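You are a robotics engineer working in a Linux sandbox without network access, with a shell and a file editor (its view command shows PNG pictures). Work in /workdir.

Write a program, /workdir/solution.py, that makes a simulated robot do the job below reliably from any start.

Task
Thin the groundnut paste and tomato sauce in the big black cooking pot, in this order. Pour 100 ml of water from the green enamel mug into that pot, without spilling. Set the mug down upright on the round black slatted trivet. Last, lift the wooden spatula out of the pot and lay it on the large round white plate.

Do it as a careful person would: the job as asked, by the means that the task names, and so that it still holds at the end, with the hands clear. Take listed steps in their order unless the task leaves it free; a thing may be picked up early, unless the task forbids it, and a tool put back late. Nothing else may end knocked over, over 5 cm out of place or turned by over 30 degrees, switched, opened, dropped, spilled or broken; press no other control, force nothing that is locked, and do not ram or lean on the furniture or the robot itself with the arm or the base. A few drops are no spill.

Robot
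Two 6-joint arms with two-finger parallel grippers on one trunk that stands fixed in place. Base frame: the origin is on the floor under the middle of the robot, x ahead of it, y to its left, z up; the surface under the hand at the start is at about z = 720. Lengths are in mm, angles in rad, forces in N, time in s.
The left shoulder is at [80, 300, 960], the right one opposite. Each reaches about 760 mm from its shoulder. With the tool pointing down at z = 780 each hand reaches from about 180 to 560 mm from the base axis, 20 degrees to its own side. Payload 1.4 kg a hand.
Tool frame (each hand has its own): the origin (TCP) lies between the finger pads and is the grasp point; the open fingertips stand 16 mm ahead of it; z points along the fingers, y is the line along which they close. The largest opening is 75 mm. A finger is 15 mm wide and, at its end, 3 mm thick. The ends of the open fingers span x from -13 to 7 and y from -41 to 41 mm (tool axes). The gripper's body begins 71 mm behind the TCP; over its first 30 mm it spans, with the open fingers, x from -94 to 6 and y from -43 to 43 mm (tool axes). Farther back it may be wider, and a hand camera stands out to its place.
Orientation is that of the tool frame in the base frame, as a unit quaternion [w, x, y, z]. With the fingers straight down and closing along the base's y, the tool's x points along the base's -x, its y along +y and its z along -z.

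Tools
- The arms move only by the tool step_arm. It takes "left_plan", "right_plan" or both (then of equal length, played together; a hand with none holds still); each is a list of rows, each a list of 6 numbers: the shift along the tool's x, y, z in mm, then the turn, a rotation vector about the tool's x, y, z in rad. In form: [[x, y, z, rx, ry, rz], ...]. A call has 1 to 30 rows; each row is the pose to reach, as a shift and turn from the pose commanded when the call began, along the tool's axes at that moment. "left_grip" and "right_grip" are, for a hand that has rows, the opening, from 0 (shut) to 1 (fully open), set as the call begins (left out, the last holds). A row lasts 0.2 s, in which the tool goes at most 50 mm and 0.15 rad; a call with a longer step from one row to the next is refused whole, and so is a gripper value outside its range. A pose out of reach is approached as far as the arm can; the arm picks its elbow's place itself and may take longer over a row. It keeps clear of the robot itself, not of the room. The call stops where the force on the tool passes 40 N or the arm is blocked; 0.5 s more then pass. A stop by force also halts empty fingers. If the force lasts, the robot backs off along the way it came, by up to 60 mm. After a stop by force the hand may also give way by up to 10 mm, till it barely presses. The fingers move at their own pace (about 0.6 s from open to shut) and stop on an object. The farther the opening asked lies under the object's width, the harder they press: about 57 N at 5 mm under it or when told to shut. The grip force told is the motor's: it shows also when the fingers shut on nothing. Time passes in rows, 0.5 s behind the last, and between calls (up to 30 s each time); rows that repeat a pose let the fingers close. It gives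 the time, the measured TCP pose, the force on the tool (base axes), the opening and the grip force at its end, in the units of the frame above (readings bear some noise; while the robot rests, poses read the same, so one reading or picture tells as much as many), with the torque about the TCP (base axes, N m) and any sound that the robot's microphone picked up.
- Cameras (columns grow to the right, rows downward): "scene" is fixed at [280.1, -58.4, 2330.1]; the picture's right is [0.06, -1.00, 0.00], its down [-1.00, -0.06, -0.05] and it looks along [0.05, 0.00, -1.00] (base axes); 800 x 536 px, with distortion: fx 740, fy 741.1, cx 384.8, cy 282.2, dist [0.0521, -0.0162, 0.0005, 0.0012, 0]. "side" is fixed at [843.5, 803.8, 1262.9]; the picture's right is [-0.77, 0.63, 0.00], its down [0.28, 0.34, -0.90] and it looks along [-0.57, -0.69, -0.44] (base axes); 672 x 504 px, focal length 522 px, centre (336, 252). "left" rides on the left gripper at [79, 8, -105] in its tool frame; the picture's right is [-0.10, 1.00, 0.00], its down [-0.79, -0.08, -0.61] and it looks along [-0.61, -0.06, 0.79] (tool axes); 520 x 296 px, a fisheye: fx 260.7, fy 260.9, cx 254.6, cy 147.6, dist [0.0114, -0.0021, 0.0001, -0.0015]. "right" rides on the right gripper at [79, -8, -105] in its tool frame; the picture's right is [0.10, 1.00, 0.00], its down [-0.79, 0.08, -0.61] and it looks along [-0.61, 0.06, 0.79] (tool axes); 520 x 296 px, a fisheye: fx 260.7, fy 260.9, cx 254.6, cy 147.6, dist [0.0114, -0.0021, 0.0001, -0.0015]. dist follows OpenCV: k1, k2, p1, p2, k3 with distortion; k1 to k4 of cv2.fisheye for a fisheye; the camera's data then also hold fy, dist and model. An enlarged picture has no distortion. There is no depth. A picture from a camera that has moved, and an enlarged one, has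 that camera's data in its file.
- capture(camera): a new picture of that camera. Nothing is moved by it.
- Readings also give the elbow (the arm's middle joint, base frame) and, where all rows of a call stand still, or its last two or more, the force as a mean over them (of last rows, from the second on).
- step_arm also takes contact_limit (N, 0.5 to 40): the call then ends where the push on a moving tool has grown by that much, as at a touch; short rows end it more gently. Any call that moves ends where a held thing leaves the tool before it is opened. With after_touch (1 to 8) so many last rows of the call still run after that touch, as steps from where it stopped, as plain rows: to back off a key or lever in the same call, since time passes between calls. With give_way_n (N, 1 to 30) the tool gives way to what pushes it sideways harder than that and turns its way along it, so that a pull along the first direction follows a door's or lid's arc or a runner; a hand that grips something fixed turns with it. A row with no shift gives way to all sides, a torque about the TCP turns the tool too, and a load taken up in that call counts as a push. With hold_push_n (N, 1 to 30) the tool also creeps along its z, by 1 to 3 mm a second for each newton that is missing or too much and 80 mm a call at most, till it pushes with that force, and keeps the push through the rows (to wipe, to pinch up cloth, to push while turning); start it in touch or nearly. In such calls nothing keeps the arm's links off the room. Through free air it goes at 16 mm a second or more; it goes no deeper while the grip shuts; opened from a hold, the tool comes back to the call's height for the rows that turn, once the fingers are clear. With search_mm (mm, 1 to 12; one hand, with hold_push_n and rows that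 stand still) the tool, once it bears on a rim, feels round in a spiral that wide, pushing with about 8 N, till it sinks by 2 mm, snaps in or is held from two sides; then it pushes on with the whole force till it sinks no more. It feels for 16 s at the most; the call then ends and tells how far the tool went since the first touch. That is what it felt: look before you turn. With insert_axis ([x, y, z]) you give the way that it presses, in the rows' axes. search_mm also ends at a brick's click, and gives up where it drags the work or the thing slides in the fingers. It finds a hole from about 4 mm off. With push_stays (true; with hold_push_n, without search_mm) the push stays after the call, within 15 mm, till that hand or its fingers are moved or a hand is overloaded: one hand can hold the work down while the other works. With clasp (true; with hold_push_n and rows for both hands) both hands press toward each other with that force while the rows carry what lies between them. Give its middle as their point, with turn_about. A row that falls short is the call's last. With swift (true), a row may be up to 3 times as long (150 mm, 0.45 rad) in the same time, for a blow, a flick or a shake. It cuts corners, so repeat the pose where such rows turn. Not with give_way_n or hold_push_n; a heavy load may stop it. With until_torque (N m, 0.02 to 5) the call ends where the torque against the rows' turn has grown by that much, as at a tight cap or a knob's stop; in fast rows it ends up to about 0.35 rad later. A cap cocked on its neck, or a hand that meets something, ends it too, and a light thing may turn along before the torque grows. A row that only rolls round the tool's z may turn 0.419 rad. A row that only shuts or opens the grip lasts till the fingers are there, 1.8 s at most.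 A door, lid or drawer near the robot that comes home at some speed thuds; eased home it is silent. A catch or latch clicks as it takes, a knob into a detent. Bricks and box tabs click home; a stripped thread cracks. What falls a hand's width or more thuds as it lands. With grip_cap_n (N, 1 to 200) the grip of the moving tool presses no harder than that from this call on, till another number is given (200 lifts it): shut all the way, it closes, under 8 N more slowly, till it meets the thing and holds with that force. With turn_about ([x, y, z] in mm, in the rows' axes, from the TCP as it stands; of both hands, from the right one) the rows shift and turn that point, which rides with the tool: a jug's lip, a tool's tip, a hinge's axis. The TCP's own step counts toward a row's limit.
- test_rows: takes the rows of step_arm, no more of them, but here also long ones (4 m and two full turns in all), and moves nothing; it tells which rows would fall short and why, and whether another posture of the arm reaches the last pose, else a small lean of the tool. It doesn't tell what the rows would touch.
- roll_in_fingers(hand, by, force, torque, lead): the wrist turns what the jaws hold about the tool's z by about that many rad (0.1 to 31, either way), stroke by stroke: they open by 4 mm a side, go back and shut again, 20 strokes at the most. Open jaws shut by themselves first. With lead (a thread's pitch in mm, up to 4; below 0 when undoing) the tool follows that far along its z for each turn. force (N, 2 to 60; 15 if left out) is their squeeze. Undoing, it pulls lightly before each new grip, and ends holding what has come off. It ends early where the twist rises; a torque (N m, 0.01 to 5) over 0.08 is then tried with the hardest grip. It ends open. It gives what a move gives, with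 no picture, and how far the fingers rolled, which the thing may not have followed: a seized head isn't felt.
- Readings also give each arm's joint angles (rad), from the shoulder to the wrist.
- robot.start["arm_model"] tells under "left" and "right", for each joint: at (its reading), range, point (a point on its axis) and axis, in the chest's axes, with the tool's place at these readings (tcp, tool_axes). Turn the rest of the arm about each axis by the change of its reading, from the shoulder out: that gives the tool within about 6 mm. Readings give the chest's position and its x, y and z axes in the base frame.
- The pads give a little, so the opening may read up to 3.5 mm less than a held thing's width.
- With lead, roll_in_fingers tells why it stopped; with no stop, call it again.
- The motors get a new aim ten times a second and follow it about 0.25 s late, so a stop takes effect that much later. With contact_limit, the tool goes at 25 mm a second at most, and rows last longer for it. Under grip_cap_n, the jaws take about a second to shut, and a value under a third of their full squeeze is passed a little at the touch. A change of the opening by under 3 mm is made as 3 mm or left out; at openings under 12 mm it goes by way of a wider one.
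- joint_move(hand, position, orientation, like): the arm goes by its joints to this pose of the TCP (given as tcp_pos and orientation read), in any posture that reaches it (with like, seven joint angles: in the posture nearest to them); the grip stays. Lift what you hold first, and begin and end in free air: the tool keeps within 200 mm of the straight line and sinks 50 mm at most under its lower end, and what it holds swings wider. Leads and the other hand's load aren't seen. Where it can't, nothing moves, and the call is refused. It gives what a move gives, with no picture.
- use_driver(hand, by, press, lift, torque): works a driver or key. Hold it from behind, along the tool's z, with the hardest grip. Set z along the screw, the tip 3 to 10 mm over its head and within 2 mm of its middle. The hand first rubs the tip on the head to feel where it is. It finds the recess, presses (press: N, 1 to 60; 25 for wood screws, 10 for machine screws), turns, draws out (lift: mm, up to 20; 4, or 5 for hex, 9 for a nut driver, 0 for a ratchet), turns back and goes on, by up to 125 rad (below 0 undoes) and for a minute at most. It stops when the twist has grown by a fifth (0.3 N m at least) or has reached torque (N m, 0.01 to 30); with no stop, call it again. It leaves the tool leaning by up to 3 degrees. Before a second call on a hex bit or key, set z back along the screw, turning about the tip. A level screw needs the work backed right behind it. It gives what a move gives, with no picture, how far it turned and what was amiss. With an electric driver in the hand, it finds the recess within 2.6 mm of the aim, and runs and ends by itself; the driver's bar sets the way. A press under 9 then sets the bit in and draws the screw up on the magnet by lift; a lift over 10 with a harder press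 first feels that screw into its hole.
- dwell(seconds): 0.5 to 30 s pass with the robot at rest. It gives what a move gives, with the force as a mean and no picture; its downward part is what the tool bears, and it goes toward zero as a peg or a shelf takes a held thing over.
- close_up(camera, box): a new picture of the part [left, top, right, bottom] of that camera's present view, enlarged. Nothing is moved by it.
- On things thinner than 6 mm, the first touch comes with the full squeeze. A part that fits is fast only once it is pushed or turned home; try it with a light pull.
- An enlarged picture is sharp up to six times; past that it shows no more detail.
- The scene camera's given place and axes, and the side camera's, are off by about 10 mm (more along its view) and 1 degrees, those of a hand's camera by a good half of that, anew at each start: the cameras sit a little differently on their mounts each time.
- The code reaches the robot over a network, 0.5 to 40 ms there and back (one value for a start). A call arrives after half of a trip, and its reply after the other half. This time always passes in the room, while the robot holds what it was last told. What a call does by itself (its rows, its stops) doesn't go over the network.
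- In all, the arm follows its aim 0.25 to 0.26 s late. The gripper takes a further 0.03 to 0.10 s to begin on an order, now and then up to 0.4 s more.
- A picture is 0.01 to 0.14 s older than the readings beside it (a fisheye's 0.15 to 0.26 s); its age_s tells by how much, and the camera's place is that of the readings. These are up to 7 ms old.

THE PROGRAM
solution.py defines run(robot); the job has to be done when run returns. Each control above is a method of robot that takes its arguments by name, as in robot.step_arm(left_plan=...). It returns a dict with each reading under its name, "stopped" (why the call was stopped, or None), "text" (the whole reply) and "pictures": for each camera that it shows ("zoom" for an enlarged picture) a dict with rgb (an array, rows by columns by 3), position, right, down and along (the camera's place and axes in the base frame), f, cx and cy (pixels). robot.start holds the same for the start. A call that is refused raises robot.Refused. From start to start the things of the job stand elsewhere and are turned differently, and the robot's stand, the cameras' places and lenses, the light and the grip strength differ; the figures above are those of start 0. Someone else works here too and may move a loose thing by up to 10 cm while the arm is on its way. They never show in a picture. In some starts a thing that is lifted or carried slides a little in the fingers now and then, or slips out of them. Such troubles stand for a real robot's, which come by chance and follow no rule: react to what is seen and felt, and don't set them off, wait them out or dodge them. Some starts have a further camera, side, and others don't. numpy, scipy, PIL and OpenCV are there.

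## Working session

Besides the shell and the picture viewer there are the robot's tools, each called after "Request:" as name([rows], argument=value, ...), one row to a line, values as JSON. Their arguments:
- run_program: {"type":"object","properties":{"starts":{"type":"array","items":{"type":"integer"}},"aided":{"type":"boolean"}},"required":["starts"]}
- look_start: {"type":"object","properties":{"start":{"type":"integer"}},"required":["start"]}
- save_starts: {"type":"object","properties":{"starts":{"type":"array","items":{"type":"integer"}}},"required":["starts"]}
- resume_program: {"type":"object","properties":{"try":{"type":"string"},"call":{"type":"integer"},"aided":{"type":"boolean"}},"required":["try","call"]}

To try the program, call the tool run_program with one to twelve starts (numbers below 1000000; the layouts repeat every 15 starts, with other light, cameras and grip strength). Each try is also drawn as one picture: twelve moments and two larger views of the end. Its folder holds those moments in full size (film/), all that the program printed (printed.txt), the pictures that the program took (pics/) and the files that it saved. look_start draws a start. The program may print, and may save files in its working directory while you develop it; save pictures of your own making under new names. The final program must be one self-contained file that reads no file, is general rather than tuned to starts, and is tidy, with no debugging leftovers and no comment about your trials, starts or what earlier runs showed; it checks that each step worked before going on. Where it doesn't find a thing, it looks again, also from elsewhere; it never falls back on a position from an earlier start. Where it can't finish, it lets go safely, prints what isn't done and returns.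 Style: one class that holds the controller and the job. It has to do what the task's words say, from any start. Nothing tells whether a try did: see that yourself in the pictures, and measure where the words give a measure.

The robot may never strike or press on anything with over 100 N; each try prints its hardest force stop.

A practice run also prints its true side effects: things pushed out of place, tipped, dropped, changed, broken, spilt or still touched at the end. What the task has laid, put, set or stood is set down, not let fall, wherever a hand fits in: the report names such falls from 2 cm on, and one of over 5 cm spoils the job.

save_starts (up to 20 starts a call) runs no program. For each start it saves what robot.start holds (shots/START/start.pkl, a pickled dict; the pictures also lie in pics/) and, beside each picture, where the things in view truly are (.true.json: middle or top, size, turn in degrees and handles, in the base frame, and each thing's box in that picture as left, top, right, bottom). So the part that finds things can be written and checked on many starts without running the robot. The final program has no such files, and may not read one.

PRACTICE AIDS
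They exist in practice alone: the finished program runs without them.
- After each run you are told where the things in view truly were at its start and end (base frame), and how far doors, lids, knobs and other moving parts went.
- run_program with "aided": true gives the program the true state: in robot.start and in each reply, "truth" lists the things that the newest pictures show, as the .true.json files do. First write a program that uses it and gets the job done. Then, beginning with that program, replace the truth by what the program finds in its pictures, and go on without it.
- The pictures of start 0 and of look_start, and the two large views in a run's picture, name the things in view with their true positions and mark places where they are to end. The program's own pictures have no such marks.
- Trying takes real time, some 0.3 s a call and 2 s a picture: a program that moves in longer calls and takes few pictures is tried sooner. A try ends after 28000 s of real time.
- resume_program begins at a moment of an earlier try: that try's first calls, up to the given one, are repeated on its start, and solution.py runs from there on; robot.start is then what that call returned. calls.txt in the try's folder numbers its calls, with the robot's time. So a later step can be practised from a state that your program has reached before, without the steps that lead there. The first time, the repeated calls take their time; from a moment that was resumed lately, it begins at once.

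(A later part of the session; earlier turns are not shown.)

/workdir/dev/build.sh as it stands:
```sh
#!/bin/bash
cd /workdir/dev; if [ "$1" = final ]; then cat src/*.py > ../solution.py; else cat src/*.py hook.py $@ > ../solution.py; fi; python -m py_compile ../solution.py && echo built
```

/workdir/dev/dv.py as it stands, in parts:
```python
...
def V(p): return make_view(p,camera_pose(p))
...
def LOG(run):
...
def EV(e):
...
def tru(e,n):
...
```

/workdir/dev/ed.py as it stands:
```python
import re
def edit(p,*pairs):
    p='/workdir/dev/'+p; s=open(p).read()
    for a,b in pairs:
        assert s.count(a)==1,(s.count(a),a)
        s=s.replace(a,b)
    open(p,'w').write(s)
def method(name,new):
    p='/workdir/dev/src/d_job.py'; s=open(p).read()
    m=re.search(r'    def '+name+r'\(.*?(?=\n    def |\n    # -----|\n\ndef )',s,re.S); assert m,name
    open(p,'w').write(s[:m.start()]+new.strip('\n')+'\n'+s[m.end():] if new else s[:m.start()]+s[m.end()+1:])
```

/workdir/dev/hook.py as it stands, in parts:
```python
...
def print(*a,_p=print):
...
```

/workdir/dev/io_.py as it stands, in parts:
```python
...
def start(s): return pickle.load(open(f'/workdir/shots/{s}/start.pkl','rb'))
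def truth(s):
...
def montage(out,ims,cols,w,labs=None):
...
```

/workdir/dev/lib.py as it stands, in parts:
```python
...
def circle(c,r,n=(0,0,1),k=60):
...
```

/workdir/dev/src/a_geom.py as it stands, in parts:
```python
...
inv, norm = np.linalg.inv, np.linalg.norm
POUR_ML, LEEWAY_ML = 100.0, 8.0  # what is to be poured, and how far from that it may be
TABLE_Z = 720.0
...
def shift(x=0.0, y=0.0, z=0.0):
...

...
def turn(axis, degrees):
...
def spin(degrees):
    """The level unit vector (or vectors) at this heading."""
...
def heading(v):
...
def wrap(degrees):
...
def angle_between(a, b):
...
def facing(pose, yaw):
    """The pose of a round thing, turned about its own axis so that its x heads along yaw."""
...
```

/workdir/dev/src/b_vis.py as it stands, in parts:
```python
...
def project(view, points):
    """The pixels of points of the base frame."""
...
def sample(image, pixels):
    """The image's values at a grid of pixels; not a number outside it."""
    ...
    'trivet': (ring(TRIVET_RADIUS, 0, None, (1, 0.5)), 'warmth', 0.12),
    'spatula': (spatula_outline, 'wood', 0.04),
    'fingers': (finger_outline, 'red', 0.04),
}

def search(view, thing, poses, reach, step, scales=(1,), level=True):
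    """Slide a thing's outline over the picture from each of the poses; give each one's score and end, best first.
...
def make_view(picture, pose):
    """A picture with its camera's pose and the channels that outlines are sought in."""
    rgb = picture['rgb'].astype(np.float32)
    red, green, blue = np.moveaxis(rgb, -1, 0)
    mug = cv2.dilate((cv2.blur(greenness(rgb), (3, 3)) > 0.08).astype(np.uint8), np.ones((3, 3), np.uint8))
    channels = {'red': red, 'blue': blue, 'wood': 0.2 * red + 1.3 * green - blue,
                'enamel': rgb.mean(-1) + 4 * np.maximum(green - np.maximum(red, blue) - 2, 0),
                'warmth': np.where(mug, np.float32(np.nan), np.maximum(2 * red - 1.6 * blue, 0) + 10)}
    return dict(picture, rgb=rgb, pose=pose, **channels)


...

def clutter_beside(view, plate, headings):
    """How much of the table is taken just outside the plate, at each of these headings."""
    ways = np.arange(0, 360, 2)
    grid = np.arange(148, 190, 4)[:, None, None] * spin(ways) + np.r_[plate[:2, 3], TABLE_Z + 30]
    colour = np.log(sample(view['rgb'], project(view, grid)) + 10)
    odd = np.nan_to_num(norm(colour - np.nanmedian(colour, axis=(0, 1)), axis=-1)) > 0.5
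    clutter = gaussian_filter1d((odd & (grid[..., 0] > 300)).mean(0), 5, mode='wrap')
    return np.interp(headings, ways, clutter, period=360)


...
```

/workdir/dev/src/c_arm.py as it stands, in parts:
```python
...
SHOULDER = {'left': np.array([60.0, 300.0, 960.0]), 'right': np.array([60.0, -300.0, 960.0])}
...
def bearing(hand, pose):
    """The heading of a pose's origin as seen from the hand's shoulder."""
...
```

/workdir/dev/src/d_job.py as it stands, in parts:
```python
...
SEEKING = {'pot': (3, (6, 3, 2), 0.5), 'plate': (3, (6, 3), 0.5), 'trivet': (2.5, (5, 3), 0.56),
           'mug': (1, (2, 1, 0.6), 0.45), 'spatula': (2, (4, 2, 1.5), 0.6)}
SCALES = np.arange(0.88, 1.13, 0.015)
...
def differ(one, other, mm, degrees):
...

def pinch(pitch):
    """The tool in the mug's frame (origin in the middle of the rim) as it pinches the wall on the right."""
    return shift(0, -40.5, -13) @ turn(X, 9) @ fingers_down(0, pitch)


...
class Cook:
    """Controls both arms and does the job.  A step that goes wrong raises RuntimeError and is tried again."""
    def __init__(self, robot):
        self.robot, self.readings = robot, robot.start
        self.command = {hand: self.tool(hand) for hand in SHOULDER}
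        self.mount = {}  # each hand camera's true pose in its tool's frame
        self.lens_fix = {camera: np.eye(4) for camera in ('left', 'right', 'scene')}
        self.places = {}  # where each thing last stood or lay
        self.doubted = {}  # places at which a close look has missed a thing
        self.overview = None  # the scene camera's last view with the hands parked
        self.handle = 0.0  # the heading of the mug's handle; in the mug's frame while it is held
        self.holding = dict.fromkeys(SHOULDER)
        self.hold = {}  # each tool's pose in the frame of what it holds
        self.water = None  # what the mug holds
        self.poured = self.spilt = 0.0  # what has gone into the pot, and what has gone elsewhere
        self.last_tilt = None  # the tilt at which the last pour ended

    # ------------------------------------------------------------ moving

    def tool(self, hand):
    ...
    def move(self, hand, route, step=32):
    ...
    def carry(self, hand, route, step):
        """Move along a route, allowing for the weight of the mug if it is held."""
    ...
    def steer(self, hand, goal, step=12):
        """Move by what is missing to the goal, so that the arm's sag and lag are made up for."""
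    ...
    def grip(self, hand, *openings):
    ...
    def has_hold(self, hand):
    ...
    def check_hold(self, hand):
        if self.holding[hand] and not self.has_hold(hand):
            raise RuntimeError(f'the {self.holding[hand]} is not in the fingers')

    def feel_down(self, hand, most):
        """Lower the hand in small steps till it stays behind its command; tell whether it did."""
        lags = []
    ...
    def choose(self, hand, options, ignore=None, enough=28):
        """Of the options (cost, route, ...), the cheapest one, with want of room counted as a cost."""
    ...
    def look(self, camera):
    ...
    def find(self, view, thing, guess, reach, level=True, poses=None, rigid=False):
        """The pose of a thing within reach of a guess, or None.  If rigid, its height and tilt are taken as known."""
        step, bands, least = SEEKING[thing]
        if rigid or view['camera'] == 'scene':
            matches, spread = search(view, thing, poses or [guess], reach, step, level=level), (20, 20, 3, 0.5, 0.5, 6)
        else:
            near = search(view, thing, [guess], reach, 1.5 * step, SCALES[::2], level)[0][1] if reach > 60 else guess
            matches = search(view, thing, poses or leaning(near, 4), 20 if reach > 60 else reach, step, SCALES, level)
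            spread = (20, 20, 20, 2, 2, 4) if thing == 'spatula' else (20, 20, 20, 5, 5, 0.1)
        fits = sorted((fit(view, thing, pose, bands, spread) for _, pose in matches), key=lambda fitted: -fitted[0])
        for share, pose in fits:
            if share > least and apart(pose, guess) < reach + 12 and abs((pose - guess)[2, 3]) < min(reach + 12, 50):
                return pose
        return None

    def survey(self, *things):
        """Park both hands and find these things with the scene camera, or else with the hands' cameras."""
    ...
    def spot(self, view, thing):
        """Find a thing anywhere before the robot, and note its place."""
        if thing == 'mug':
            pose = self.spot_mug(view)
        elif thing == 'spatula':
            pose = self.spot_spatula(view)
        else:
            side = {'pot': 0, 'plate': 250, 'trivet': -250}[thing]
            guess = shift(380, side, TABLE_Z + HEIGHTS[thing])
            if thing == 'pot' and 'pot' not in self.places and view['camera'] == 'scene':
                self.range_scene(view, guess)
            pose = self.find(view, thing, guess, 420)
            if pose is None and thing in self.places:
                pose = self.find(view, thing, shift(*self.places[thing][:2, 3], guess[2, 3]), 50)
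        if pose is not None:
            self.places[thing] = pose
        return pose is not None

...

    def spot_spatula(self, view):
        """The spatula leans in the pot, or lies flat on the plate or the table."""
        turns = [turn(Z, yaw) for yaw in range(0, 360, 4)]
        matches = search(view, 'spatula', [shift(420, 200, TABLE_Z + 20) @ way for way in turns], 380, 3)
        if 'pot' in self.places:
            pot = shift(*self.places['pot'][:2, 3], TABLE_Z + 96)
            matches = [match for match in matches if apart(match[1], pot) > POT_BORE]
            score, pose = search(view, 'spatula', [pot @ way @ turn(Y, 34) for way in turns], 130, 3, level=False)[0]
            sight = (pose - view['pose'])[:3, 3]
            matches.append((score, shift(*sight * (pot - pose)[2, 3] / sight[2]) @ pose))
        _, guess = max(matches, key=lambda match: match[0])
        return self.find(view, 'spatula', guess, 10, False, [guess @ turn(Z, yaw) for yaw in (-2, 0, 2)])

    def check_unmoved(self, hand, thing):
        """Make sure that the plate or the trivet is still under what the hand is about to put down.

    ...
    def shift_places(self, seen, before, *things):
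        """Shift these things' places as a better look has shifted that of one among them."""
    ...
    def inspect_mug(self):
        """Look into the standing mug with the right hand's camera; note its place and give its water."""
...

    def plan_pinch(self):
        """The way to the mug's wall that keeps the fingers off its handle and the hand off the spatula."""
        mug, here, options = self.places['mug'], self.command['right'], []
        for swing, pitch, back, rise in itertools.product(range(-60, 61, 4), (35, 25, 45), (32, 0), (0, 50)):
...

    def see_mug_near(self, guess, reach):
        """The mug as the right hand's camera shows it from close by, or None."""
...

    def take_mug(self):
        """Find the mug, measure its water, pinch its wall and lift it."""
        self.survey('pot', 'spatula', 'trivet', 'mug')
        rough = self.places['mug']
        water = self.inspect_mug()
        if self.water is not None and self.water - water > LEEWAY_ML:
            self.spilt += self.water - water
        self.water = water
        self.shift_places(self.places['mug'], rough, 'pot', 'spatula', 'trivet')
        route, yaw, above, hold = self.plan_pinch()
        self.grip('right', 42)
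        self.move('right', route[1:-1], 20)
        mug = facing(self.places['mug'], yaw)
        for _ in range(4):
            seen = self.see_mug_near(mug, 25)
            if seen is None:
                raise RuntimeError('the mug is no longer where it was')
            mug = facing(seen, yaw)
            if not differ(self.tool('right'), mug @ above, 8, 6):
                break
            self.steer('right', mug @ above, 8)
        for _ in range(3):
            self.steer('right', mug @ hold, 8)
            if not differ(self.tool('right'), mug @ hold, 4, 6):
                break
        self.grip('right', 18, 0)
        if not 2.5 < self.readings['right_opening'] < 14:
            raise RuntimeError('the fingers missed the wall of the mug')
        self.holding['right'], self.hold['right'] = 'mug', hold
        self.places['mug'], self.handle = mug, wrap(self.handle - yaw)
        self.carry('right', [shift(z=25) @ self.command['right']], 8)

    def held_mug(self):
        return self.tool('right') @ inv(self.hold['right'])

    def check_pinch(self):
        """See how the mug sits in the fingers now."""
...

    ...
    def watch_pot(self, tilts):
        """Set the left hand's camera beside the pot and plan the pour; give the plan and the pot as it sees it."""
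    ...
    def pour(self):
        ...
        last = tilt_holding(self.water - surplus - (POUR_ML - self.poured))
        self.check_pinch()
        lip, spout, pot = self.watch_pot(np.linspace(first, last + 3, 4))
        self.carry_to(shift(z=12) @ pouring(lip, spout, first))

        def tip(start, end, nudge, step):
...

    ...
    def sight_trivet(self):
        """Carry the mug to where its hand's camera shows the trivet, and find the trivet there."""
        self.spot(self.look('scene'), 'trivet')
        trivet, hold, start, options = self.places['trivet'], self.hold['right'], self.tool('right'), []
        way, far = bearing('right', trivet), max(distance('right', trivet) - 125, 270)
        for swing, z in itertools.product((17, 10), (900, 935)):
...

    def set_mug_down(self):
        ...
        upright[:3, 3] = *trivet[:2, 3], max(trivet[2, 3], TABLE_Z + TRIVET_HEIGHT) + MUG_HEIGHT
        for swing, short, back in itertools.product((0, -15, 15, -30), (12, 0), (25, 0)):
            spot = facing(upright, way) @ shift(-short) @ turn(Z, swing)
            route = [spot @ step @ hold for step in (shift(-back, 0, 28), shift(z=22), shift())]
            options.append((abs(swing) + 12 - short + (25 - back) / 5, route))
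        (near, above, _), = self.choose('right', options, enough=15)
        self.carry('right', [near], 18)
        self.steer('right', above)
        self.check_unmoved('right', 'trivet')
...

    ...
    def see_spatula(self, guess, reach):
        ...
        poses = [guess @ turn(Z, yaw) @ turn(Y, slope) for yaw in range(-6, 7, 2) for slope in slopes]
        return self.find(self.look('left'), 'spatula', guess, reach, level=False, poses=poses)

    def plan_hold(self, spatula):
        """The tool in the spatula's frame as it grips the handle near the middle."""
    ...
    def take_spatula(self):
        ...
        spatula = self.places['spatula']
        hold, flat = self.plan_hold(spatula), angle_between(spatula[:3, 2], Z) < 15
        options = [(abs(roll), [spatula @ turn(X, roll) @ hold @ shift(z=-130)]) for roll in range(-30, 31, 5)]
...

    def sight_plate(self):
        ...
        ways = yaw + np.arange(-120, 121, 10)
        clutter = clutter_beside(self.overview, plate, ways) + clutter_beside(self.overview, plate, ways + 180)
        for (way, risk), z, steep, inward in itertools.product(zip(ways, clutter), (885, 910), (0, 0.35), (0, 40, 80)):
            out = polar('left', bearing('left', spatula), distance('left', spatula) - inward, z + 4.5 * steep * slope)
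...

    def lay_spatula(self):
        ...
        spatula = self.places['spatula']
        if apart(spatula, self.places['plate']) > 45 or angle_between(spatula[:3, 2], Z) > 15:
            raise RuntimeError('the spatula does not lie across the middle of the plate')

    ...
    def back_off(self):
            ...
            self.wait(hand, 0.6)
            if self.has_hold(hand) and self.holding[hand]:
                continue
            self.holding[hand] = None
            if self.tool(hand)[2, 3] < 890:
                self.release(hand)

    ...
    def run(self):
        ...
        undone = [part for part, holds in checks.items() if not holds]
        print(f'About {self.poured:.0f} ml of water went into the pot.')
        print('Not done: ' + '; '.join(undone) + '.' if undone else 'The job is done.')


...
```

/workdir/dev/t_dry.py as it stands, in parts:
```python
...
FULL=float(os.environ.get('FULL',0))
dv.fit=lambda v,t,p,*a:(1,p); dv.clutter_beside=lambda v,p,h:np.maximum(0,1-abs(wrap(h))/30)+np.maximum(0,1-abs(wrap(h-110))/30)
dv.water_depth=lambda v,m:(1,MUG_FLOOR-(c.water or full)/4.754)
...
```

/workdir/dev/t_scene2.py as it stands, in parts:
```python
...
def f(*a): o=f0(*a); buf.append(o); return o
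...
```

```bash
cd /workdir/dev; cp -r src src_v3; cat > e1.py <<'EOF'
from ed import *
edit('src/b_vis.py',
("""    'spatula': (spatula_outline, 'wood', 0.04),
""","""    'spatula': (spatula_outline, 'wood', 0.04),
    'flat spatula': (spatula_outline, 'tan', 0.04),
"""),
("""    channels = {'red': red, 'blue': blue, 'wood': 0.2 * red + 1.3 * green - blue,
""","""    channels = {'red': red, 'blue': blue, 'wood': 0.2 * red + 1.3 * green - blue,
                'tan': np.maximum(red + 0.5 * green - 1.3 * blue, 0) + 10,
"""),
('''def clutter_beside(view, plate, headings):
    """How much of the table is taken just outside the plate, at each of these headings."""
    ways = np.arange(0, 360, 2)
    grid = np.arange(148, 190, 4)[:, None, None] * spin(ways) + np.r_[plate[:2, 3], TABLE_Z + 30]
''','''def clutter_round(view, place, radii, headings):
    """How much of the table is taken between two radii round a place, at each of these headings."""
    ways = np.arange(0, 360, 2)
    grid = np.linspace(*radii, 11)[:, None, None] * spin(ways) + np.r_[place[:2, 3], TABLE_Z + 35]
'''))
edit('src/d_job.py',
("'spatula': (2, (4, 2, 1.5), 0.6)}","'spatula': (2, (4, 2, 1.5), 0.6), 'flat spatula': (3, (4, 2, 1.5), 0.65)}"),
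("if thing == 'spatula' else (20, 20, 20, 5, 5, 0.1)","if 'spatula' in thing else (20, 20, 20, 5, 5, 0.1)"),
("""        clutter = clutter_beside(self.overview, plate, ways) + clutter_beside(self.overview, plate, ways + 180)
""","""        clutter = clutter_round(self.overview, plate, (148, 188), [ways, ways + 180]).sum(0)
"""))
method('spot_spatula','''
    def spot_spatula(self, view):
        """The spatula leans in the pot, or lies flat on the plate or the table."""
        turns = [turn(Z, yaw) for yaw in range(0, 360, 4)]
        if 'pot' in self.places:
            pot = shift(*self.places['pot'][:2, 3], TABLE_Z + 96)
            _, guess = search(view, 'spatula', [pot @ way @ turn(Y, 34) for way in turns], 130, 3, level=False)[0]
            sight = (guess - view['pose'])[:3, 3]
            guess = shift(*sight * (pot - guess)[2, 3] / sight[2]) @ guess
            pose = self.find(view, 'spatula', guess, 10, False, [guess @ turn(Z, yaw) for yaw in (-2, 0, 2)])
            if pose is not None:
                return pose
        guess = shift(420, 250, TABLE_Z + 20)
        return self.find(view, 'flat spatula', guess, 380, poses=[guess @ way for way in turns], rigid=True)
''')
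EOF
python e1.py
cat > t_flat2.py <<'EOF'
from dv import *
import dv
c=Cook.__new__(Cook)
f0=dv.fit; B=[]
def fit_(v,t,*a):
    o=f0(v,t,*a); B.append((t,)+o); return o
dv.fit=fit_
for r in sys.argv[1:]:
    L=LOG(r)
    I=[i for i,e in enumerate(L) if 'spatula' in e['who'] and 'survey' in e['who'] and e['kw'].get('camera')=='scene']
    for i in I[:2]:
        v=EV(L[i]); t=tru(L[i],'wooden spatula'); B.clear()
        c.places={'pot':[f[2] for f in L[I[0]]['fits'] if f[0]=='pot'][0]}
        t0=time.time(); p=c.spot_spatula(v); t0=time.time()-t0
        ok=lambda T:norm(T[:2,3]-t['centre'][:2])<60 and abs(wrap(heading(T[:,0])-t['yaw']))<10
        g=lambda n,k:max([b[1] for b in B if b[0]==n and ok(b[2])==k]+[0])
        print(r,i,'tilt',t['tilt'],'found',None if p is None else ok(p),'lean %.2f/%.2f flat %.2f/%.2f'%(g('spatula',True),g('spatula',False),g('flat spatula',True),g('flat spatula',False)),'%.1fs'%t0)
EOF
python t_flat2.py 012_start{6,7,8,10,12,14} 009_start{3,5,11} 008_start{0,1,2,4}; cat io_.py; cat t_scene2.py
```

```text
012_start6 73 tilt 33 found True lean 0.94/0.00 flat 0.00/0.00 0.5s
012_start6 108 tilt 0 found True lean 0.00/0.51 flat 0.94/0.61 2.8s
012_start7 93 tilt 33 found True lean 0.95/0.00 flat 0.00/0.00 0.5s
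012_start7 129 tilt 0 found True lean 0.00/0.49 flat 0.87/0.56 2.7s
012_start8 70 tilt 33 found True lean 0.97/0.00 flat 0.00/0.00 0.5s
012_start8 108 tilt 0 found True lean 0.00/0.38 flat 0.85/0.66 2.9s
012_start10 75 tilt 33 found True lean 0.98/0.00 flat 0.00/0.00 0.5s
012_start10 111 tilt 0 found True lean 0.00/0.44 flat 0.90/0.51 2.8s
012_start12 77 tilt 33 found True lean 0.95/0.00 flat 0.00/0.00 0.5s
012_start12 111 tilt 0 found True lean 0.00/0.49 flat 0.90/0.59 2.7s
012_start14 80 tilt 33 found True lean 0.95/0.00 flat 0.00/0.00 0.5s
012_start14 114 tilt 0 found True lean 0.00/0.48 flat 0.91/0.65 2.6s
009_start3 112 tilt 33 found True lean 0.97/0.00 flat 0.00/0.00 0.5s
009_start3 147 tilt 0 found False lean 0.00/0.62 flat 0.00/0.00 0.5s
009_start5 73 tilt 33 found True lean 0.97/0.00 flat 0.00/0.00 0.5s
009_start5 105 tilt 0 found True lean 0.00/0.50 flat 0.90/0.61 2.6s
009_start11 76 tilt 33 found True lean 0.94/0.00 flat 0.00/0.00 0.5s
009_start11 111 tilt 0 found True lean 0.00/0.43 flat 0.80/0.53 2.6s
008_start0 71 tilt 33 found True lean 0.95/0.00 flat 0.00/0.00 0.5s
008_start0 106 tilt 1 found True lean 0.00/0.38 flat 0.83/0.58 2.6s
008_start1 72 tilt 33 found True lean 0.96/0.00 flat 0.00/0.00 0.5s
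008_start1 107 tilt 1 found True lean 0.00/0.50 flat 0.86/0.52 2.7s
008_start2 157 tilt 33 found True lean 0.95/0.00 flat 0.00/0.00 0.5s
008_start2 191 tilt 0 found True lean 0.00/0.44 flat 0.92/0.71 2.8s
008_start4 114 tilt 33 found True lean 0.96/0.00 flat 0.00/0.00 0.5s
import json,pickle,glob,cv2,numpy as np
def load(f):
    p=json.load(open(f.replace('.png','.json')))
    p={k:(np.array(v,float) if isinstance(v,list) else v) for k,v in p.items()}
    p['rgb']=cv2.imread(f)[...,::-1].copy(); return p
def start(s): return pickle.load(open(f'/workdir/shots/{s}/start.pkl','rb'))
def truth(s):
    th={}
    for f in glob.glob(f'/workdir/shots/{s}/pics/*.true.json'):
        for t in json.load(open(f))['things']:
            if 'centre' in t: th[t['name']]=t
    return th
def log(run):
    L=pickle.load(open(f'/workdir/runs/{run}/log.pkl','rb'))
    for e in L: e['pic']['rgb']=cv2.imdecode(e.pop('png'),1)
    return L
def tagged(run): return {e['tag']:e for e in log(run)}
def tr(e,n):
    for t in e['truth'] or []:
        if t['name']==n and 'centre' in t: return t
def montage(out,ims,cols,w,labs=None):
    r=[]
    for k,i in enumerate(ims):
        if i.ndim==2: i=np.dstack([i]*3)
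        i=np.ascontiguousarray(i.astype(np.uint8)); s=w/i.shape[1]
        i=cv2.resize(i,(w,int(i.shape[0]*s)),interpolation=cv2.INTER_AREA if s<1 else cv2.INTER_CUBIC)
        if labs: cv2.putText(i,str(labs[k]),(3,14),0,0.5,(255,255,0),1)
        r.append(i)
    rows=[]
    for k in range(0,len(r),cols):
        q=r[k:k+cols]; h=max(i.shape[0] for i in q)
        rows.append(np.hstack([np.pad(i,((0,h-i.shape[0]),(0,0),(0,0))) for i in q]+[np.zeros((h,w,3),np.uint8)]*(cols-len(q))))
    cv2.imwrite('/workdir/view/'+out,np.vstack(rows)[...,::-1])
from dv import *
import dv
f0=dv.fit; buf=[]
def f(*a): o=f0(*a); buf.append(o); return o
dv.fit=f
for n in range(20):
    S=start(n); th=truth(n); c=Cook.__new__(Cook); c.places={}; c.lens_fix={'scene':np.eye(4)}
    v=V(S['pictures']['scene']); v['camera']='scene'; o=[]; t0=time.time()
    for t,nm in(('pot','black cooking pot'),('spatula','wooden spatula'),('trivet','trivet'),('plate','dinner plate')):
        ok=c.spot(v,t); o.append(f"{t[:3]} %.2f {(c.places[t][:3,3]-th[nm]['centre']).round().astype(int) if ok else None}"%buf[-1][0])
    print(n,*o,'%.1fs'%(time.time()-t0))
```

```bash
cd /workdir/dev; cat > t_scene2.py <<'EOF'
from dv import *
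import dv
f0=dv.fit; buf=[]
def f(*a): o=f0(*a); buf.append(o); return o
dv.fit=f
for n in (map(int,sys.argv[1:]) if sys.argv[1:] else range(20)):
    S=start(n); th=truth(n); c=Cook.__new__(Cook); c.places={}; c.lens_fix={'scene':np.eye(4)}
    v=V(S['pictures']['scene']); v['camera']='scene'; o=[]; t0=time.time()
    for t,nm in(('pot','black cooking pot'),('spatula','wooden spatula'),('trivet','trivet'),('plate','dinner plate')):
        ok=c.spot(v,t); o.append(f"{t[:3]} %.2f {(c.places[t][:2,3]-th[nm]['centre'][:2]).round().astype(int) if ok else None}"%buf[-1][0])
    print(n,*o,'%.1fs'%(time.time()-t0))
EOF
python t_scene2.py; grep -h "fit \(pot\|plate\|trivet\|mug\|spatula\)" ../runs/012*/trace.txt | awk '{print $2, $3}' | sort -k1,1 -k2,2n | awk '{a[$1]=a[$1]" "$2} END{for(k in a) print k, substr(a[k],1,150)}'
```

```text
0 pot 1.00 [  0 -14] spa 0.99 [ -2 -13] tri 0.80 [ -8 -20] pla 0.58 [  2 -12] 0.8s
1 pot 0.90 [-19 -23] spa 0.99 [-20 -22] tri 0.86 [-23 -28] pla 0.67 [-22 -20] 0.7s
2 pot 0.67 [24  3] spa 0.88 [22  4] tri 0.93 [24  3] pla 1.00 [22  4] 0.7s
3 pot 0.98 [ 25 -15] spa 0.99 [ 25 -14] tri 0.72 [ 25 -21] pla 0.68 [ 28 -13] 0.7s
4 pot 0.89 [-15   7] spa 1.00 [-17   9] tri 0.86 [-25   6] pla 0.68 [-13  11] 0.7s
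5 pot 0.88 [1 8] spa 1.00 [4 8] tri 0.60 [8 8] pla 0.75 [0 9] 0.7s
6 pot 1.00 [-10  29] spa 1.00 [-12  29] tri 0.73 [-14  28] pla 0.62 [-10  32] 0.8s
7 pot 0.98 [-1 18] spa 0.99 [ 0 19] tri 0.94 [-7 16] pla 0.81 [ 3 21] 0.8s
8 pot 0.92 [1 6] spa 0.99 [0 7] tri 0.47 None pla 0.70 [-3  8] 0.7s
9 pot 0.82 [ 18 -17] spa 1.00 [ 17 -16] tri 0.84 [ 17 -19] pla 1.00 [ 20 -15] 0.7s
10 pot 0.77 [ 16 -13] spa 1.00 [ 15 -12] tri 0.56 [ 20 -17] pla 0.96 [ 11 -12] 0.7s
11 pot 0.75 [-7 -6] spa 0.96 [-7 -6] tri 0.73 [ -4 -11] pla 0.82 [-11  -6] 0.8s
12 pot 0.77 [28 17] spa 1.00 [27 20] tri 0.77 [25 20] pla 0.88 [32 21] 0.8s
13 pot 1.00 [ 15 -19] spa 0.97 [ 15 -19] tri 0.77 [ 16 -24] pla 0.85 [ 15 -18] 0.8s
14 pot 0.88 [  2 -14] spa 1.00 [  2 -14] tri 0.79 [  5 -18] pla 0.86 [ -3 -14] 0.8s
15 pot 0.99 [ 14 -14] spa 1.00 [ 13 -15] tri 0.88 [ 14 -21] pla 0.59 [ 11 -13] 0.7s
16 pot 0.99 [-1 11] spa 0.86 [ 3 14] tri 0.65 [10  4] pla 0.59 [-7 10] 0.7s
17 pot 0.79 [19 19] spa 0.89 [18 22] tri 0.85 [14 20] pla 1.00 [22 24] 0.8s
18 pot 0.99 [1 5] spa 1.00 [1 7] tri 0.63 [1 6] pla 0.68 [ 1 10] 0.8s
19 pot 0.73 [-19  11] spa 1.00 [-19  12] tri 0.92 [-19   8] pla 0.88 [-23  14] 0.8s
trivet  0.78 0.83 0.83 0.86 0.87 0.87 0.91 0.92 0.93 0.94 0.94 0.96 0.98 0.98 0.98 0.98 0.98 0.98 0.99 0.99 0.99 0.99 0.99 1.00 1.00 1.00 1.00 1.00 1.00 1.00
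spatula  0.20 0.27 0.31 0.36 0.36 0.37 0.37 0.37 0.37 0.38 0.38 0.38 0.39 0.39 0.39 0.39 0.39 0.39 0.39 0.40 0.40 0.40 0.40 0.40 0.41 0.41 0.41 0.41 0.41 0.41
plate  0.73 0.73 0.73 0.78 0.78 0.79 0.84 0.89 0.89 0.89 0.89 0.90 0.90 0.92 0.92 0.92 0.92 0.93 0.93 0.93 0.93 0.93 0.93 0.93 0.93 0.93 0.94 0.94 0.94 0.94
pot  0.79 0.80 0.80 0.81 0.82 0.84 0.84 0.85 0.85 0.86 0.86 0.86 0.87 0.87 0.88 0.88 0.88 0.88 0.89 0.89 0.90 0.91 0.92 0.92 0.93 0.93 0.93 0.93 0.93 0.94
mug  0.15 0.15 0.17 0.17 0.28 0.29 0.29 0.30 0.30 0.31 0.31 0.31 0.31 0.32 0.33 0.33 0.33 0.33 0.33 0.33 0.33 0.34 0.34 0.37 0.38 0.39 0.39 0.40 0.41 0.41
```

```bash
cd /workdir/dev; cat > t_clut.py <<'EOF'
from dv import *
ims=[];labs=[]
for r in ['012_start%d'%k for k in (6,7,8,10,12,13,14)]+['009_start%d'%k for k in (3,5,9,11)]+['008_start%d'%k for k in (0,1,2,4)]:
    L=LOG(r)
    i=[i for i,e in enumerate(L) if 'take_mug' in e['who'] and e['kw'].get('camera')=='scene' and e['name']=='capture'][0]
    v=EV(L[i]); m=[f[2] for e in L[i:i+4] for f in e['fits'] if f[0]=='mug' and f[1]>.45][0]
    W=np.arange(0,360,5); cl=clutter_round(v,m,(58,80),W)
    g=np.stack(np.meshgrid(np.arange(130,-130,-1.),np.arange(130,-130,-1.),indexing='ij'),-1); g=np.dstack([g+m[:2,3],np.full(g.shape[:2],755.)])
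    im=np.ascontiguousarray(np.nan_to_num(sample(v['rgb'],project(v,g)))).astype(np.uint8)
    P=(130-(90+35*cl)[:,None]*spin(W)[:,:2])[:,::-1]
    cv2.polylines(im,[P.astype(np.int32)],True,(255,0,255)); cv2.circle(im,(130,130),58,(0,255,255)); cv2.circle(im,(130,130),80,(0,255,255))
    ims.append(im); labs.append(r[4:])
montage('a.png',ims,5,260,labs)
EOF
python t_clut.py
```

```text
(no output)
```

View /workdir/view/a.png

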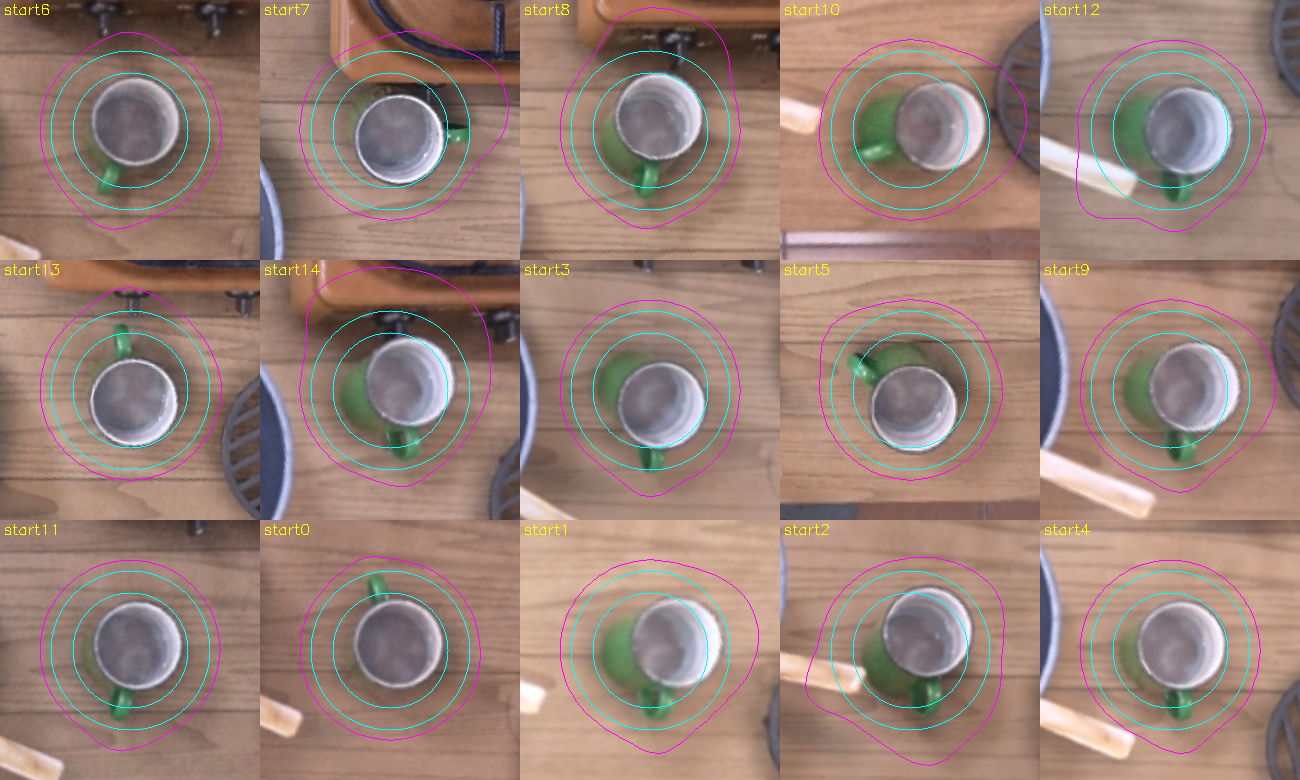

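```bash
cd /workdir/dev; sed -n '/take_mug/p;/>>>/p' ../runs/012_start7/trace.txt | cut -c1-150 | sed -n 6,50p; python - <<'EOF'
from dv import *
th=truth(7)
for k,t in th.items(): print(k,{a:b for a,b in t.items() if a not in('name','box')})
EOF
```

```text
14 take_mug/see_mug_near capture right mug[ 623 -237  760]y-88t0 ula[470 -35 816]y64t34
15 t24.6 take_mug/steer r n5 p[ 634.7 -268.3  829. ] F[-1.   0.   2.1] o42.0 g0.1  
16 take_mug/see_mug_near capture right mug[ 623 -237  760]y-88t0 ula[470 -35 816]y64t34
17 t28.0 take_mug/steer r n11 p[ 647.7 -250.9  790.6] F[-12.   -0.7   5.7] o41.8 g0.0  
18 t29.5 take_mug/steer r n5 p[ 647.3 -250.4  790.9] F[-14.9  -3.    9.4] o41.4 g0.1  
19 t31.1 take_mug/steer r n5 p[ 648.2 -249.5  790.1] F[-12.5  -5.5  13.2] o41.0 g0.0  
20 t36.6 take_mug/grip r n1 p[ 654.7 -254.1  788.5] F[-5.4 -7.4 11.6] o22.9 g25.3  
21 t42.1 take_mug/grip r n1 p[ 654.8 -253.9  788.6] F[-4.6 -6.2 11.3] o22.6 g48.7  
>>> Trouble: the fingers missed the wall of the mug.
27 take_mug/survey capture scene mug[ 612 -234  760]y-79t0 ula[470 -35 816]y64t34
30 take_mug/inspect_mug capture right mug[ 612 -234  760]y-79t0 ula[470 -35 816]y64t34
31 take_mug/inspect_mug/enlarge close_up right mug[ 612 -234  760]y-79t0 ula[470 -35 816]y64t34
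32 t62.5 take_mug/grip r n1 p[ 530.7 -205.5  909.8] F[-6.2 -2.2 -0.5] o42.4 g0.0  
33 t66.3 take_mug r n16 p[ 588.4 -247.9  840.9] F[-0.2  0.1  1.9] o42.4 g0.0  
34 take_mug/see_mug_near capture right mug[ 612 -234  760]y-79t0 ula[470 -35 816]y64t34
35 t68.6 take_mug/steer r n5 p[ 587.  -254.9  831.1] F[-0.5  0.2  2.2] o42.4 g0.2  
36 take_mug/see_mug_near capture right mug[ 612 -234  760]y-79t0 ula[470 -35 816]y64t34
37 t71.7 take_mug/steer r n9 p[ 587.7 -249.6  784.8] F[ 0.8 -0.2  2.4] o42.4 g0.0  
38 t72.6 take_mug/grip r n1 p[ 588.5 -248.5  784.3] F[ 1.1 -0.1  1.4] o18.4 g0.0  
39 t73.5 take_mug/grip r n1 p[ 587.3 -249.7  783.3] F[ 1.1 -0.8  1.5] o7.0 g51.0  
40 t75.8 take_mug/carry r n9 p[ 575.6 -252.2  794.5] F[ 1.8  0.4 -3.4] o7.0 g50.6  
>>> About 106 ml of water went into the pot.
>>> The job is done.
enamel mug {'centre': [623.0, -237.0, 760.0], 'size': [118.0, 86.0, 80.0], 'yaw': -88.0, 'tilt': 0, 'foot_top_z': [720.0, 800.0], 'handles': [[624.0, -294.0, 771.0]]}
black cooking pot {'centre': [530.0, 38.0, 780.0], 'size': [362.0, 286.0, 120.0], 'yaw': 180.0, 'tilt': 0, 'foot_top_z': [720.0, 840.0]}
wooden spatula {'centre': [470.0, -35.0, 816.0], 'size': [330.0, 67.0, 8.0], 'yaw': 64.0, 'tilt': 34, 'foot_top_z': [721.0, 911.0]}
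dinner plate {'centre': [434.0, 353.0, 732.0], 'size': [270.0, 266.0, 25.0], 'yaw': 173.0, 'tilt': 0, 'foot_top_z': [720.0, 745.0]}
trivet {'centre': [512.0, -491.0, 729.0], 'size': [180.0, 180.0, 18.0], 'yaw': 99.0, 'tilt': 0, 'foot_top_z': [720.0, 738.0]}
front left ring knob {'centre': [667.0, -255.0, 767.0], 'handles': [[659.0, -255.0, 767.0]], 'moves': 'turns', 'axis': [-1.0, 0.0, 0.0], 'pivot': [678.0, -255.0, 767.0], 'now': 0.0, 'shut_open': [0.0, 160.0]}
back left ring knob {'centre': [667.0, -365.0, 767.0], 'handles': [[659.0, -365.0, 767.0]], 'moves': 'turns', 'axis': [-1.0, 0.0, 0.0], 'pivot': [678.0, -365.0, 767.0], 'now': 0.0, 'shut_open': [0.0, 160.0]}
groundnut bowl {'centre': [675.0, 328.0, 754.0], 'size': [150.0, 148.0, 68.0], 'yaw': 180.0, 'tilt': 0, 'foot_top_z': [720.0, 788.0]}
milk jug {'centre': [665.0, 163.0, 770.0], 'size': [115.0, 75.0, 100.0], 'yaw': -80.0, 'tilt': 0, 'foot_top_z': [720.0, 820.0], 'handles': [[674.0, 111.0, 784.0]]}
kitchen scale tare button {'centre': [639.0, 468.0, 739.0], 'handles': [[639.0, 468.0, 741.0]], 'moves': 'slides', 'axis': [0.0, 0.0, -1.0], 'now': -0.0, 'shut_open': [0.0, 2.0]}
plastic jug {'centre': [720.0, -423.0, 937.0], 'size': [192.0, 124.0, 212.0], 'yaw': -4.0, 'tilt': 0, 'foot_top_z': [831.0, 1043.0]}
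back right ring knob {'centre': [667.0, -500.0, 767.0], 'handles': [[659.0, -500.0, 767.0]], 'moves': 'turns', 'axis': [-1.0, 0.0, 0.0], 'pivot': [678.0, -500.0, 767.0], 'now': 0.0, 'shut_open': [0.0, 160.0]}
groundnut paste {'centre': [583.0, -2.0, 743.0], 'corners': [[559.0, -61.0, 739.0], [639.0, 31.0, 740.0], [589.0, 68.0, 737.0], [527.0, -43.0, 741.0]], 'top_z': 778.0}
large burner cap {'centre': [808.0, -299.0, 830.0], 'size': [104.0, 104.0, 11.0], 'yaw': -180.0, 'tilt': 0, 'foot_top_z': [825.0, 836.0]}
kitchen scale {'centre': [725.0, 523.0, 729.0], 'size': [170.0, 220.0, 18.0], 'yaw': -90.0, 'tilt': 0, 'foot_top_z': [720.0, 738.0]}
```

```bash
cd /workdir/dev; for r in ../runs/012* ../runs/009*; do echo $r $(awk '/take_mug\/see_mug_near/{s=""} /take_mug\/steer/{match($0,/p\[[^]]*\] F\[[^]]*\]/); s=s" "substr($0,RSTART,RLENGTH)} /take_mug\/grip/ && s!=""{print s; exit}' $r/trace.txt); done | tr -s ' '
```

```text
../runs/012_start10 p[ 393.9 -279.6 790.1] F[-2.2 -0.1 0.6] p[ 397.5 -278.4 785.8] F[-1.6 -0.8 1.3]
../runs/012_start12 p[ 420.8 -217.2 777.8] F[-2.9 -0.2 1. ]
../runs/012_start13 p[ 525.7 -294.5 782.9] F[-4.7 -0.6 1.7]
../runs/012_start14 p[ 570.2 -194.1 783.5] F[-4.6 -0.9 1.4]
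../runs/012_start6 p[ 560.2 -327.3 802.4] F[-4.9 1.9 1.4] p[ 566.3 -326.5 795.8] F[-5.6 0. 1.7]
../runs/012_start7 p[ 647.7 -250.9 790.6] F[-12. -0.7 5.7] p[ 647.3 -250.4 790.9] F[-14.9 -3. 9.4] p[ 648.2 -249.5 790.1] F[-12.5 -5.5 13.2]
../runs/012_start8 p[ 605.8 -212.5 794.5] F[-5.4 -0.2 1.2]
../runs/009_start11
../runs/009_start3
../runs/009_start5
../runs/009_start6
../runs/009_start7 p[ 604.3 -231.7 819.3] F[-5. -0.8 4.5]
../runs/009_start9
```

```bash
cd /workdir/dev; for r in ../runs/012* ../runs/009* ../runs/008*; do echo $r $(grep -A1 "see_spatula capture" $r/trace.txt | awk '/fit/{printf "%s ",$3}') '|' $(grep -A1 "see_mug_near capture" $r/trace.txt | awk '/fit/{printf "%s ",$3}') '|' $(grep -A1 "check_unmoved capture" $r/trace.txt | awk '/fit/{printf "%s ",$3}'); done | cut -c9-
```

```text
012_start10 0.92 0.89 0.88 0.84 0.86 | 0.91 0.88 0.59 0.74 | 0.96 0.78
012_start12 0.97 0.96 0.90 | 0.86 0.87 0.56 0.70 | 0.98 0.73
012_start13 | 0.88 0.71 |
012_start14 0.98 0.94 0.92 0.89 | 0.84 0.68 0.69 | 1.00 0.78
012_start6 0.95 0.91 0.89 0.75 | 0.86 0.82 0.87 0.72 0.72 | 0.78 0.73
012_start7 0.96 0.94 0.89 0.86 0.85 | 0.82 0.85 0.90 0.88 0.67 0.72 | 1.00 0.79
012_start8 0.99 0.94 0.91 0.84 0.82 | 0.86 0.65 0.69 | 0.83 0.73
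009_start11 0.96 0.91 0.89 0.82 0.89 | 0.90 0.65 0.67 0.70 0.62 0.64 | 0.85 0.80
009_start3 0.92 0.93 0.93 0.91 | 0.88 0.69 0.65 0.69 0.87 0.67 0.64 0.64 0.60 0.69 0.72 | 0.76 0.80 0.80
009_start5 0.92 0.94 0.88 | 0.91 0.90 0.68 0.71 0.62 0.73 | 0.96 0.80
009_start6 0.92 0.91 | 0.86 0.85 0.86 0.80 0.74 0.67 0.72 | 0.83
009_start7 0.97 0.90 0.78 0.75 0.76 | 0.86 0.70 0.69 0.87 0.83 0.75 0.75 0.72 0.66 | 0.88 0.78
009_start9 | 0.88 0.84 0.68 0.65 0.87 0.88 0.68 0.63 |
008_start0 0.98 0.99 0.91 0.95 0.58 | 0.86 0.71 0.65 0.62 0.88 0.75 0.73 |
008_start1 0.97 0.94 0.91 0.62 | 0.84 0.72 0.66 0.67 0.90 0.74 0.68 |
008_start2 0.92 0.98 0.96 0.59 | 0.92 0.73 0.71 0.64 0.58 0.74 0.90 0.71 0.72 0.91 0.69 0.69 0.70 0.70 0.92 0.70 0.70 0.69 |
008_start4 0.54 0.85 0.74 0.60 0.48 0.61 0.49 | 0.89 0.90 0.71 0.70 0.60 0.65 0.86 0.65 0.70 0.86 0.66 |
```

```bash
cd /workdir/dev; cat > e2.py <<'EOF'
from ed import *
edit('src/d_job.py',
("'spatula': (2, (4, 2, 1.5), 0.6), 'flat spatula': (3, (4, 2, 1.5), 0.65)}","'spatula': (2, (4, 2, 1.5), 0.7), 'flat spatula': (3, (4, 2, 1.5), 0.7)}"),
('''def pinch(pitch):''','''def lies_flat(pose):
    return angle_between(pose[:3, 2], Z) < 15


def pinch(pitch):'''),
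("""        self.holding = dict.fromkeys(SHOULDER)
""","""        self.blocked = []  # headings from which the fingers did not get down to the mug's wall
        self.holding = dict.fromkeys(SHOULDER)
"""),
("""        self.last_tilt = None  # the tilt at which the last pour ended
""","""        self.last_tilt = None  # the tilt at which the last pour ended
        self.dropped = set()
"""),
("""        self.check_pinch()
        lip, spout, pot = self.watch_pot(np.linspace(first, last + 3, 4))
""","""        lip, spout, pot = self.watch_pot(np.linspace(first, last + 3, 4))
        self.lift_mug()
"""),
("""        self.spot(self.look('scene'), 'trivet')
""","""        self.spot(self.look('scene'), 'trivet')
        self.lift_mug()
"""),
("""        return self.find(self.look('left'), 'spatula', guess, reach, level=False, poses=poses)
""","""        thing = 'flat spatula' if lies_flat(guess) else 'spatula'
        return self.find(self.look('left'), thing, guess, reach, level=False, poses=poses)
"""),
("self.plan_hold(spatula), angle_between(spatula[:3, 2], Z) < 15","self.plan_hold(spatula), lies_flat(spatula)"),
("> 45 or angle_between(spatula[:3, 2], Z) > 15:","> 45 or not lies_flat(spatula):"),
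("""            if self.has_hold(hand) and self.holding[hand]:
                continue
            self.holding[hand] = None
            if self.tool(hand)[2, 3] < 890:
""","""            if self.holding[hand] and not self.has_hold(hand):
                self.dropped.add(self.holding[hand])
                self.holding[hand] = None
            if not self.holding[hand] and self.tool(hand)[2, 3] < 890:
"""),
("""        print(f'About {self.poured:.0f} ml of water went into the pot.')
""","""        for thing in sorted(self.dropped):
            print(f'The {thing} slipped out of the fingers on the way.')
        print(f'About {self.poured:.0f} ml of water went into the pot.')
"""),
)
method('plan_pinch','''
    def plan_pinch(self, rough):
        """The way to the mug's wall that keeps the fingers off its handle and what stands round it."""
        mug, here, options = self.places['mug'], self.command['right'], []
        yaws = bearing('right', mug) + np.arange(-60, 61, 4)
        sides = zip(yaws, clutter_round(self.overview, rough, (55, 72), yaws - 80))
        for (yaw, clutter), pitch, back, rise in itertools.product(sides, (35, 25, 45), (32, 0), (0, 50)):
            if -pitch < wrap(self.handle - yaw + 90) < 50:
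                continue
            frame, above = shift(*mug[:3, 3]) @ turn(Z, yaw), shift(-back, 0, 47) @ pinch(pitch)
            route = [here, shift(z=rise) @ here, frame @ shift(-0.8 * back, 0, 38 + rise) @ above, frame @ above]
            cost = abs(yaw - yaws.mean()) + 2 * abs(pitch - 35) + (32 - back) / 8 + rise / 10 + 150 * clutter
            cost += 1.5 * max(0, 45 - abs(wrap(self.handle - yaw - 108)))
            cost += sum(4 * max(0, 30 - abs(yaw - tried)) for tried in self.blocked)
            options.append((cost, route + [frame @ pinch(pitch)], yaw, above, pinch(pitch)))
        return self.choose('right', options, enough=32)
''')
method('take_mug','''
    def take_mug(self):
        """Find the mug, measure its water and pinch its wall."""
        self.survey('pot', 'spatula', 'trivet', 'mug')
        rough = self.places['mug']
        water = self.inspect_mug()
        if self.water is not None and self.water - water > LEEWAY_ML:
            self.spilt += self.water - water
        self.water = water
        self.shift_places(self.places['mug'], rough, 'pot', 'spatula', 'trivet')
        route, yaw, above, hold = self.plan_pinch(rough)
        self.grip('right', 42)
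        self.move('right', route[1:-1], 20)
        mug = facing(self.places['mug'], yaw)
        for _ in range(4):
            seen = self.see_mug_near(mug, 25)
            if seen is None:
                raise RuntimeError('the mug is no longer where it was')
            mug = facing(seen, yaw)
            if not differ(self.tool('right'), mug @ above, 8, 6):
                break
            self.steer('right', mug @ above, 8)
        for _ in range(2):
            if differ(self.tool('right'), mug @ hold, 4, 6):
                self.steer('right', mug @ hold, 8)
        if differ(self.tool('right'), mug @ hold, 6, 8):
            self.blocked.append(yaw)
            raise RuntimeError('the fingers do not get down to the wall of the mug')
        self.grip('right', 18, 0)
        if not 2.5 < self.readings['right_opening'] < 14:
            self.blocked.append(yaw)
            raise RuntimeError('the fingers missed the wall of the mug')
        self.holding['right'], self.hold['right'] = 'mug', hold
        self.places['mug'], self.handle = mug, wrap(self.handle - yaw)
''')
edit('src/d_job.py',
('''    def check_pinch(self):''','''    def lift_mug(self):
        if self.held_mug()[2, 3] < self.places['mug'][2, 3] + 20:
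            self.carry('right', [shift(z=25) @ self.command['right']], 8)

    def check_pinch(self):'''),
("""        for swing, short, back in itertools.product((0, -15, 15, -30), (12, 0), (25, 0)):
            spot = facing(upright, way) @ shift(-short) @ turn(Z, swing)
            route = [spot @ step @ hold for step in (shift(-back, 0, 28), shift(z=22), shift())]
            options.append((abs(swing) + 12 - short + (25 - back) / 5, route))
        (near, above, _), = self.choose('right', options, enough=15)
        self.carry('right', [near], 18)
""","""        for swing, short, back, rise in itertools.product((0, -15, 15, -30), (8, 0), (25, 0), (0, 50)):
            spot = facing(upright, way) @ shift(-short) @ turn(Z, swing)
            steps = shift(-back, 0, 28 + rise), shift(-back, 0, 28), shift(z=22), shift()
            cost = abs(swing) + 8 - short + (25 - back) / 5 + rise / 25
            options.append((cost, [self.tool('right')] + [spot @ step @ hold for step in steps]))
        (_, *near, above, _), = self.choose('right', options, enough=15)
        self.carry('right', near, 18)
"""))
edit('t_dry.py',("dv.clutter_beside=lambda v,p,h:np.maximum(0,1-abs(wrap(h))/30)+np.maximum(0,1-abs(wrap(h-110))/30)","dv.clutter_round=lambda v,p,r,h:(np.maximum(0,1-abs(wrap(np.array(h)))/30)+np.maximum(0,1-abs(wrap(np.array(h)-110))/30))*(r[0]>100)"))
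EOF
python e2.py; V=1 python t_dry.py
```

```text
layout 0 pot [480.  18.] mug [ 446. -283.] 17 t 123 pinch (0, 36, 60) pour (array([ 3., 25.]), 137, 105)
layout 1 pot [480. 101.] mug [ 430. -268.] 174 t 124 pinch (0, 36, 47) pour (array([-0., 25.]), 144, 105)
layout 2 pot [480. 187.] mug [ 445. -107.] -170 t 120 pinch (0, 36, 83) pour (array([-36.,  -2.]), 149, 120)
layout 3 pot [430.  16.] mug [ 421. -264.] -180 t 124 pinch (0, 36, 39) pour (array([ 1., 25.]), 140, 105)
layout 4 pot [480. 148.] mug [ 466. -127.] -172 t 120 pinch (0, 36, 67) pour (array([-35., -10.]), 162, 105)
layout 5 pot [430. 136.] mug [ 335. -202.] 56 t 123 pinch (4, 36, 32) pour (array([-16.,  32.]), 150, 105)
layout 6 pot [530.  18.] mug [ 560. -282.] 157 t 125 pinch (0, 36, 93) pour (array([ 3., 36.]), 119, 105)
layout 7 pot [530.  38.] mug [ 622. -221.] -88 t 124 pinch (40, 46, 32) pour (array([-16.,  32.]), 151, 105)
layout 8 pot [489. 110.] mug [ 591. -178.] 174 t 122 pinch (0, 36, 106) pour (array([-36.,   2.]), 144, 105)
layout 9 pot [480. 136.] mug [ 471. -144.] -180 t 123 pinch (0, 36, 71) pour (array([-36.,   0.]), 146, 105)
layout 10 pot [480. 114.] mug [ 364. -254.] 114 t 126 pinch (40, 36, 56) pour (array([-1., 25.]), 145, 120)
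layout 11 pot [480. 204.] mug [488. -88.] 168 t 121 pinch (-12, 36, 87) pour (array([-53., -32.]), 135, 105) 
    carry_to room 13 cost 1 0.0s
layout 12 pot [480. 121.] mug [ 412. -179.] -176 t 122 pinch (0, 36, 49) pour (array([-36.,   1.]), 145, 105)
layout 13 pot [480.  35.] mug [ 517. -254.] 9 t 123 pinch (0, 36, 93) pour (array([ 2., 25.]), 139, 105)
layout 14 pot [480. 118.] mug [ 558. -156.] -173 t 122 pinch (0, 36, 115) pour (array([-36.,   1.]), 145, 105)
```

```bash
cd /workdir/dev; ./build.sh
```

```text
built
```

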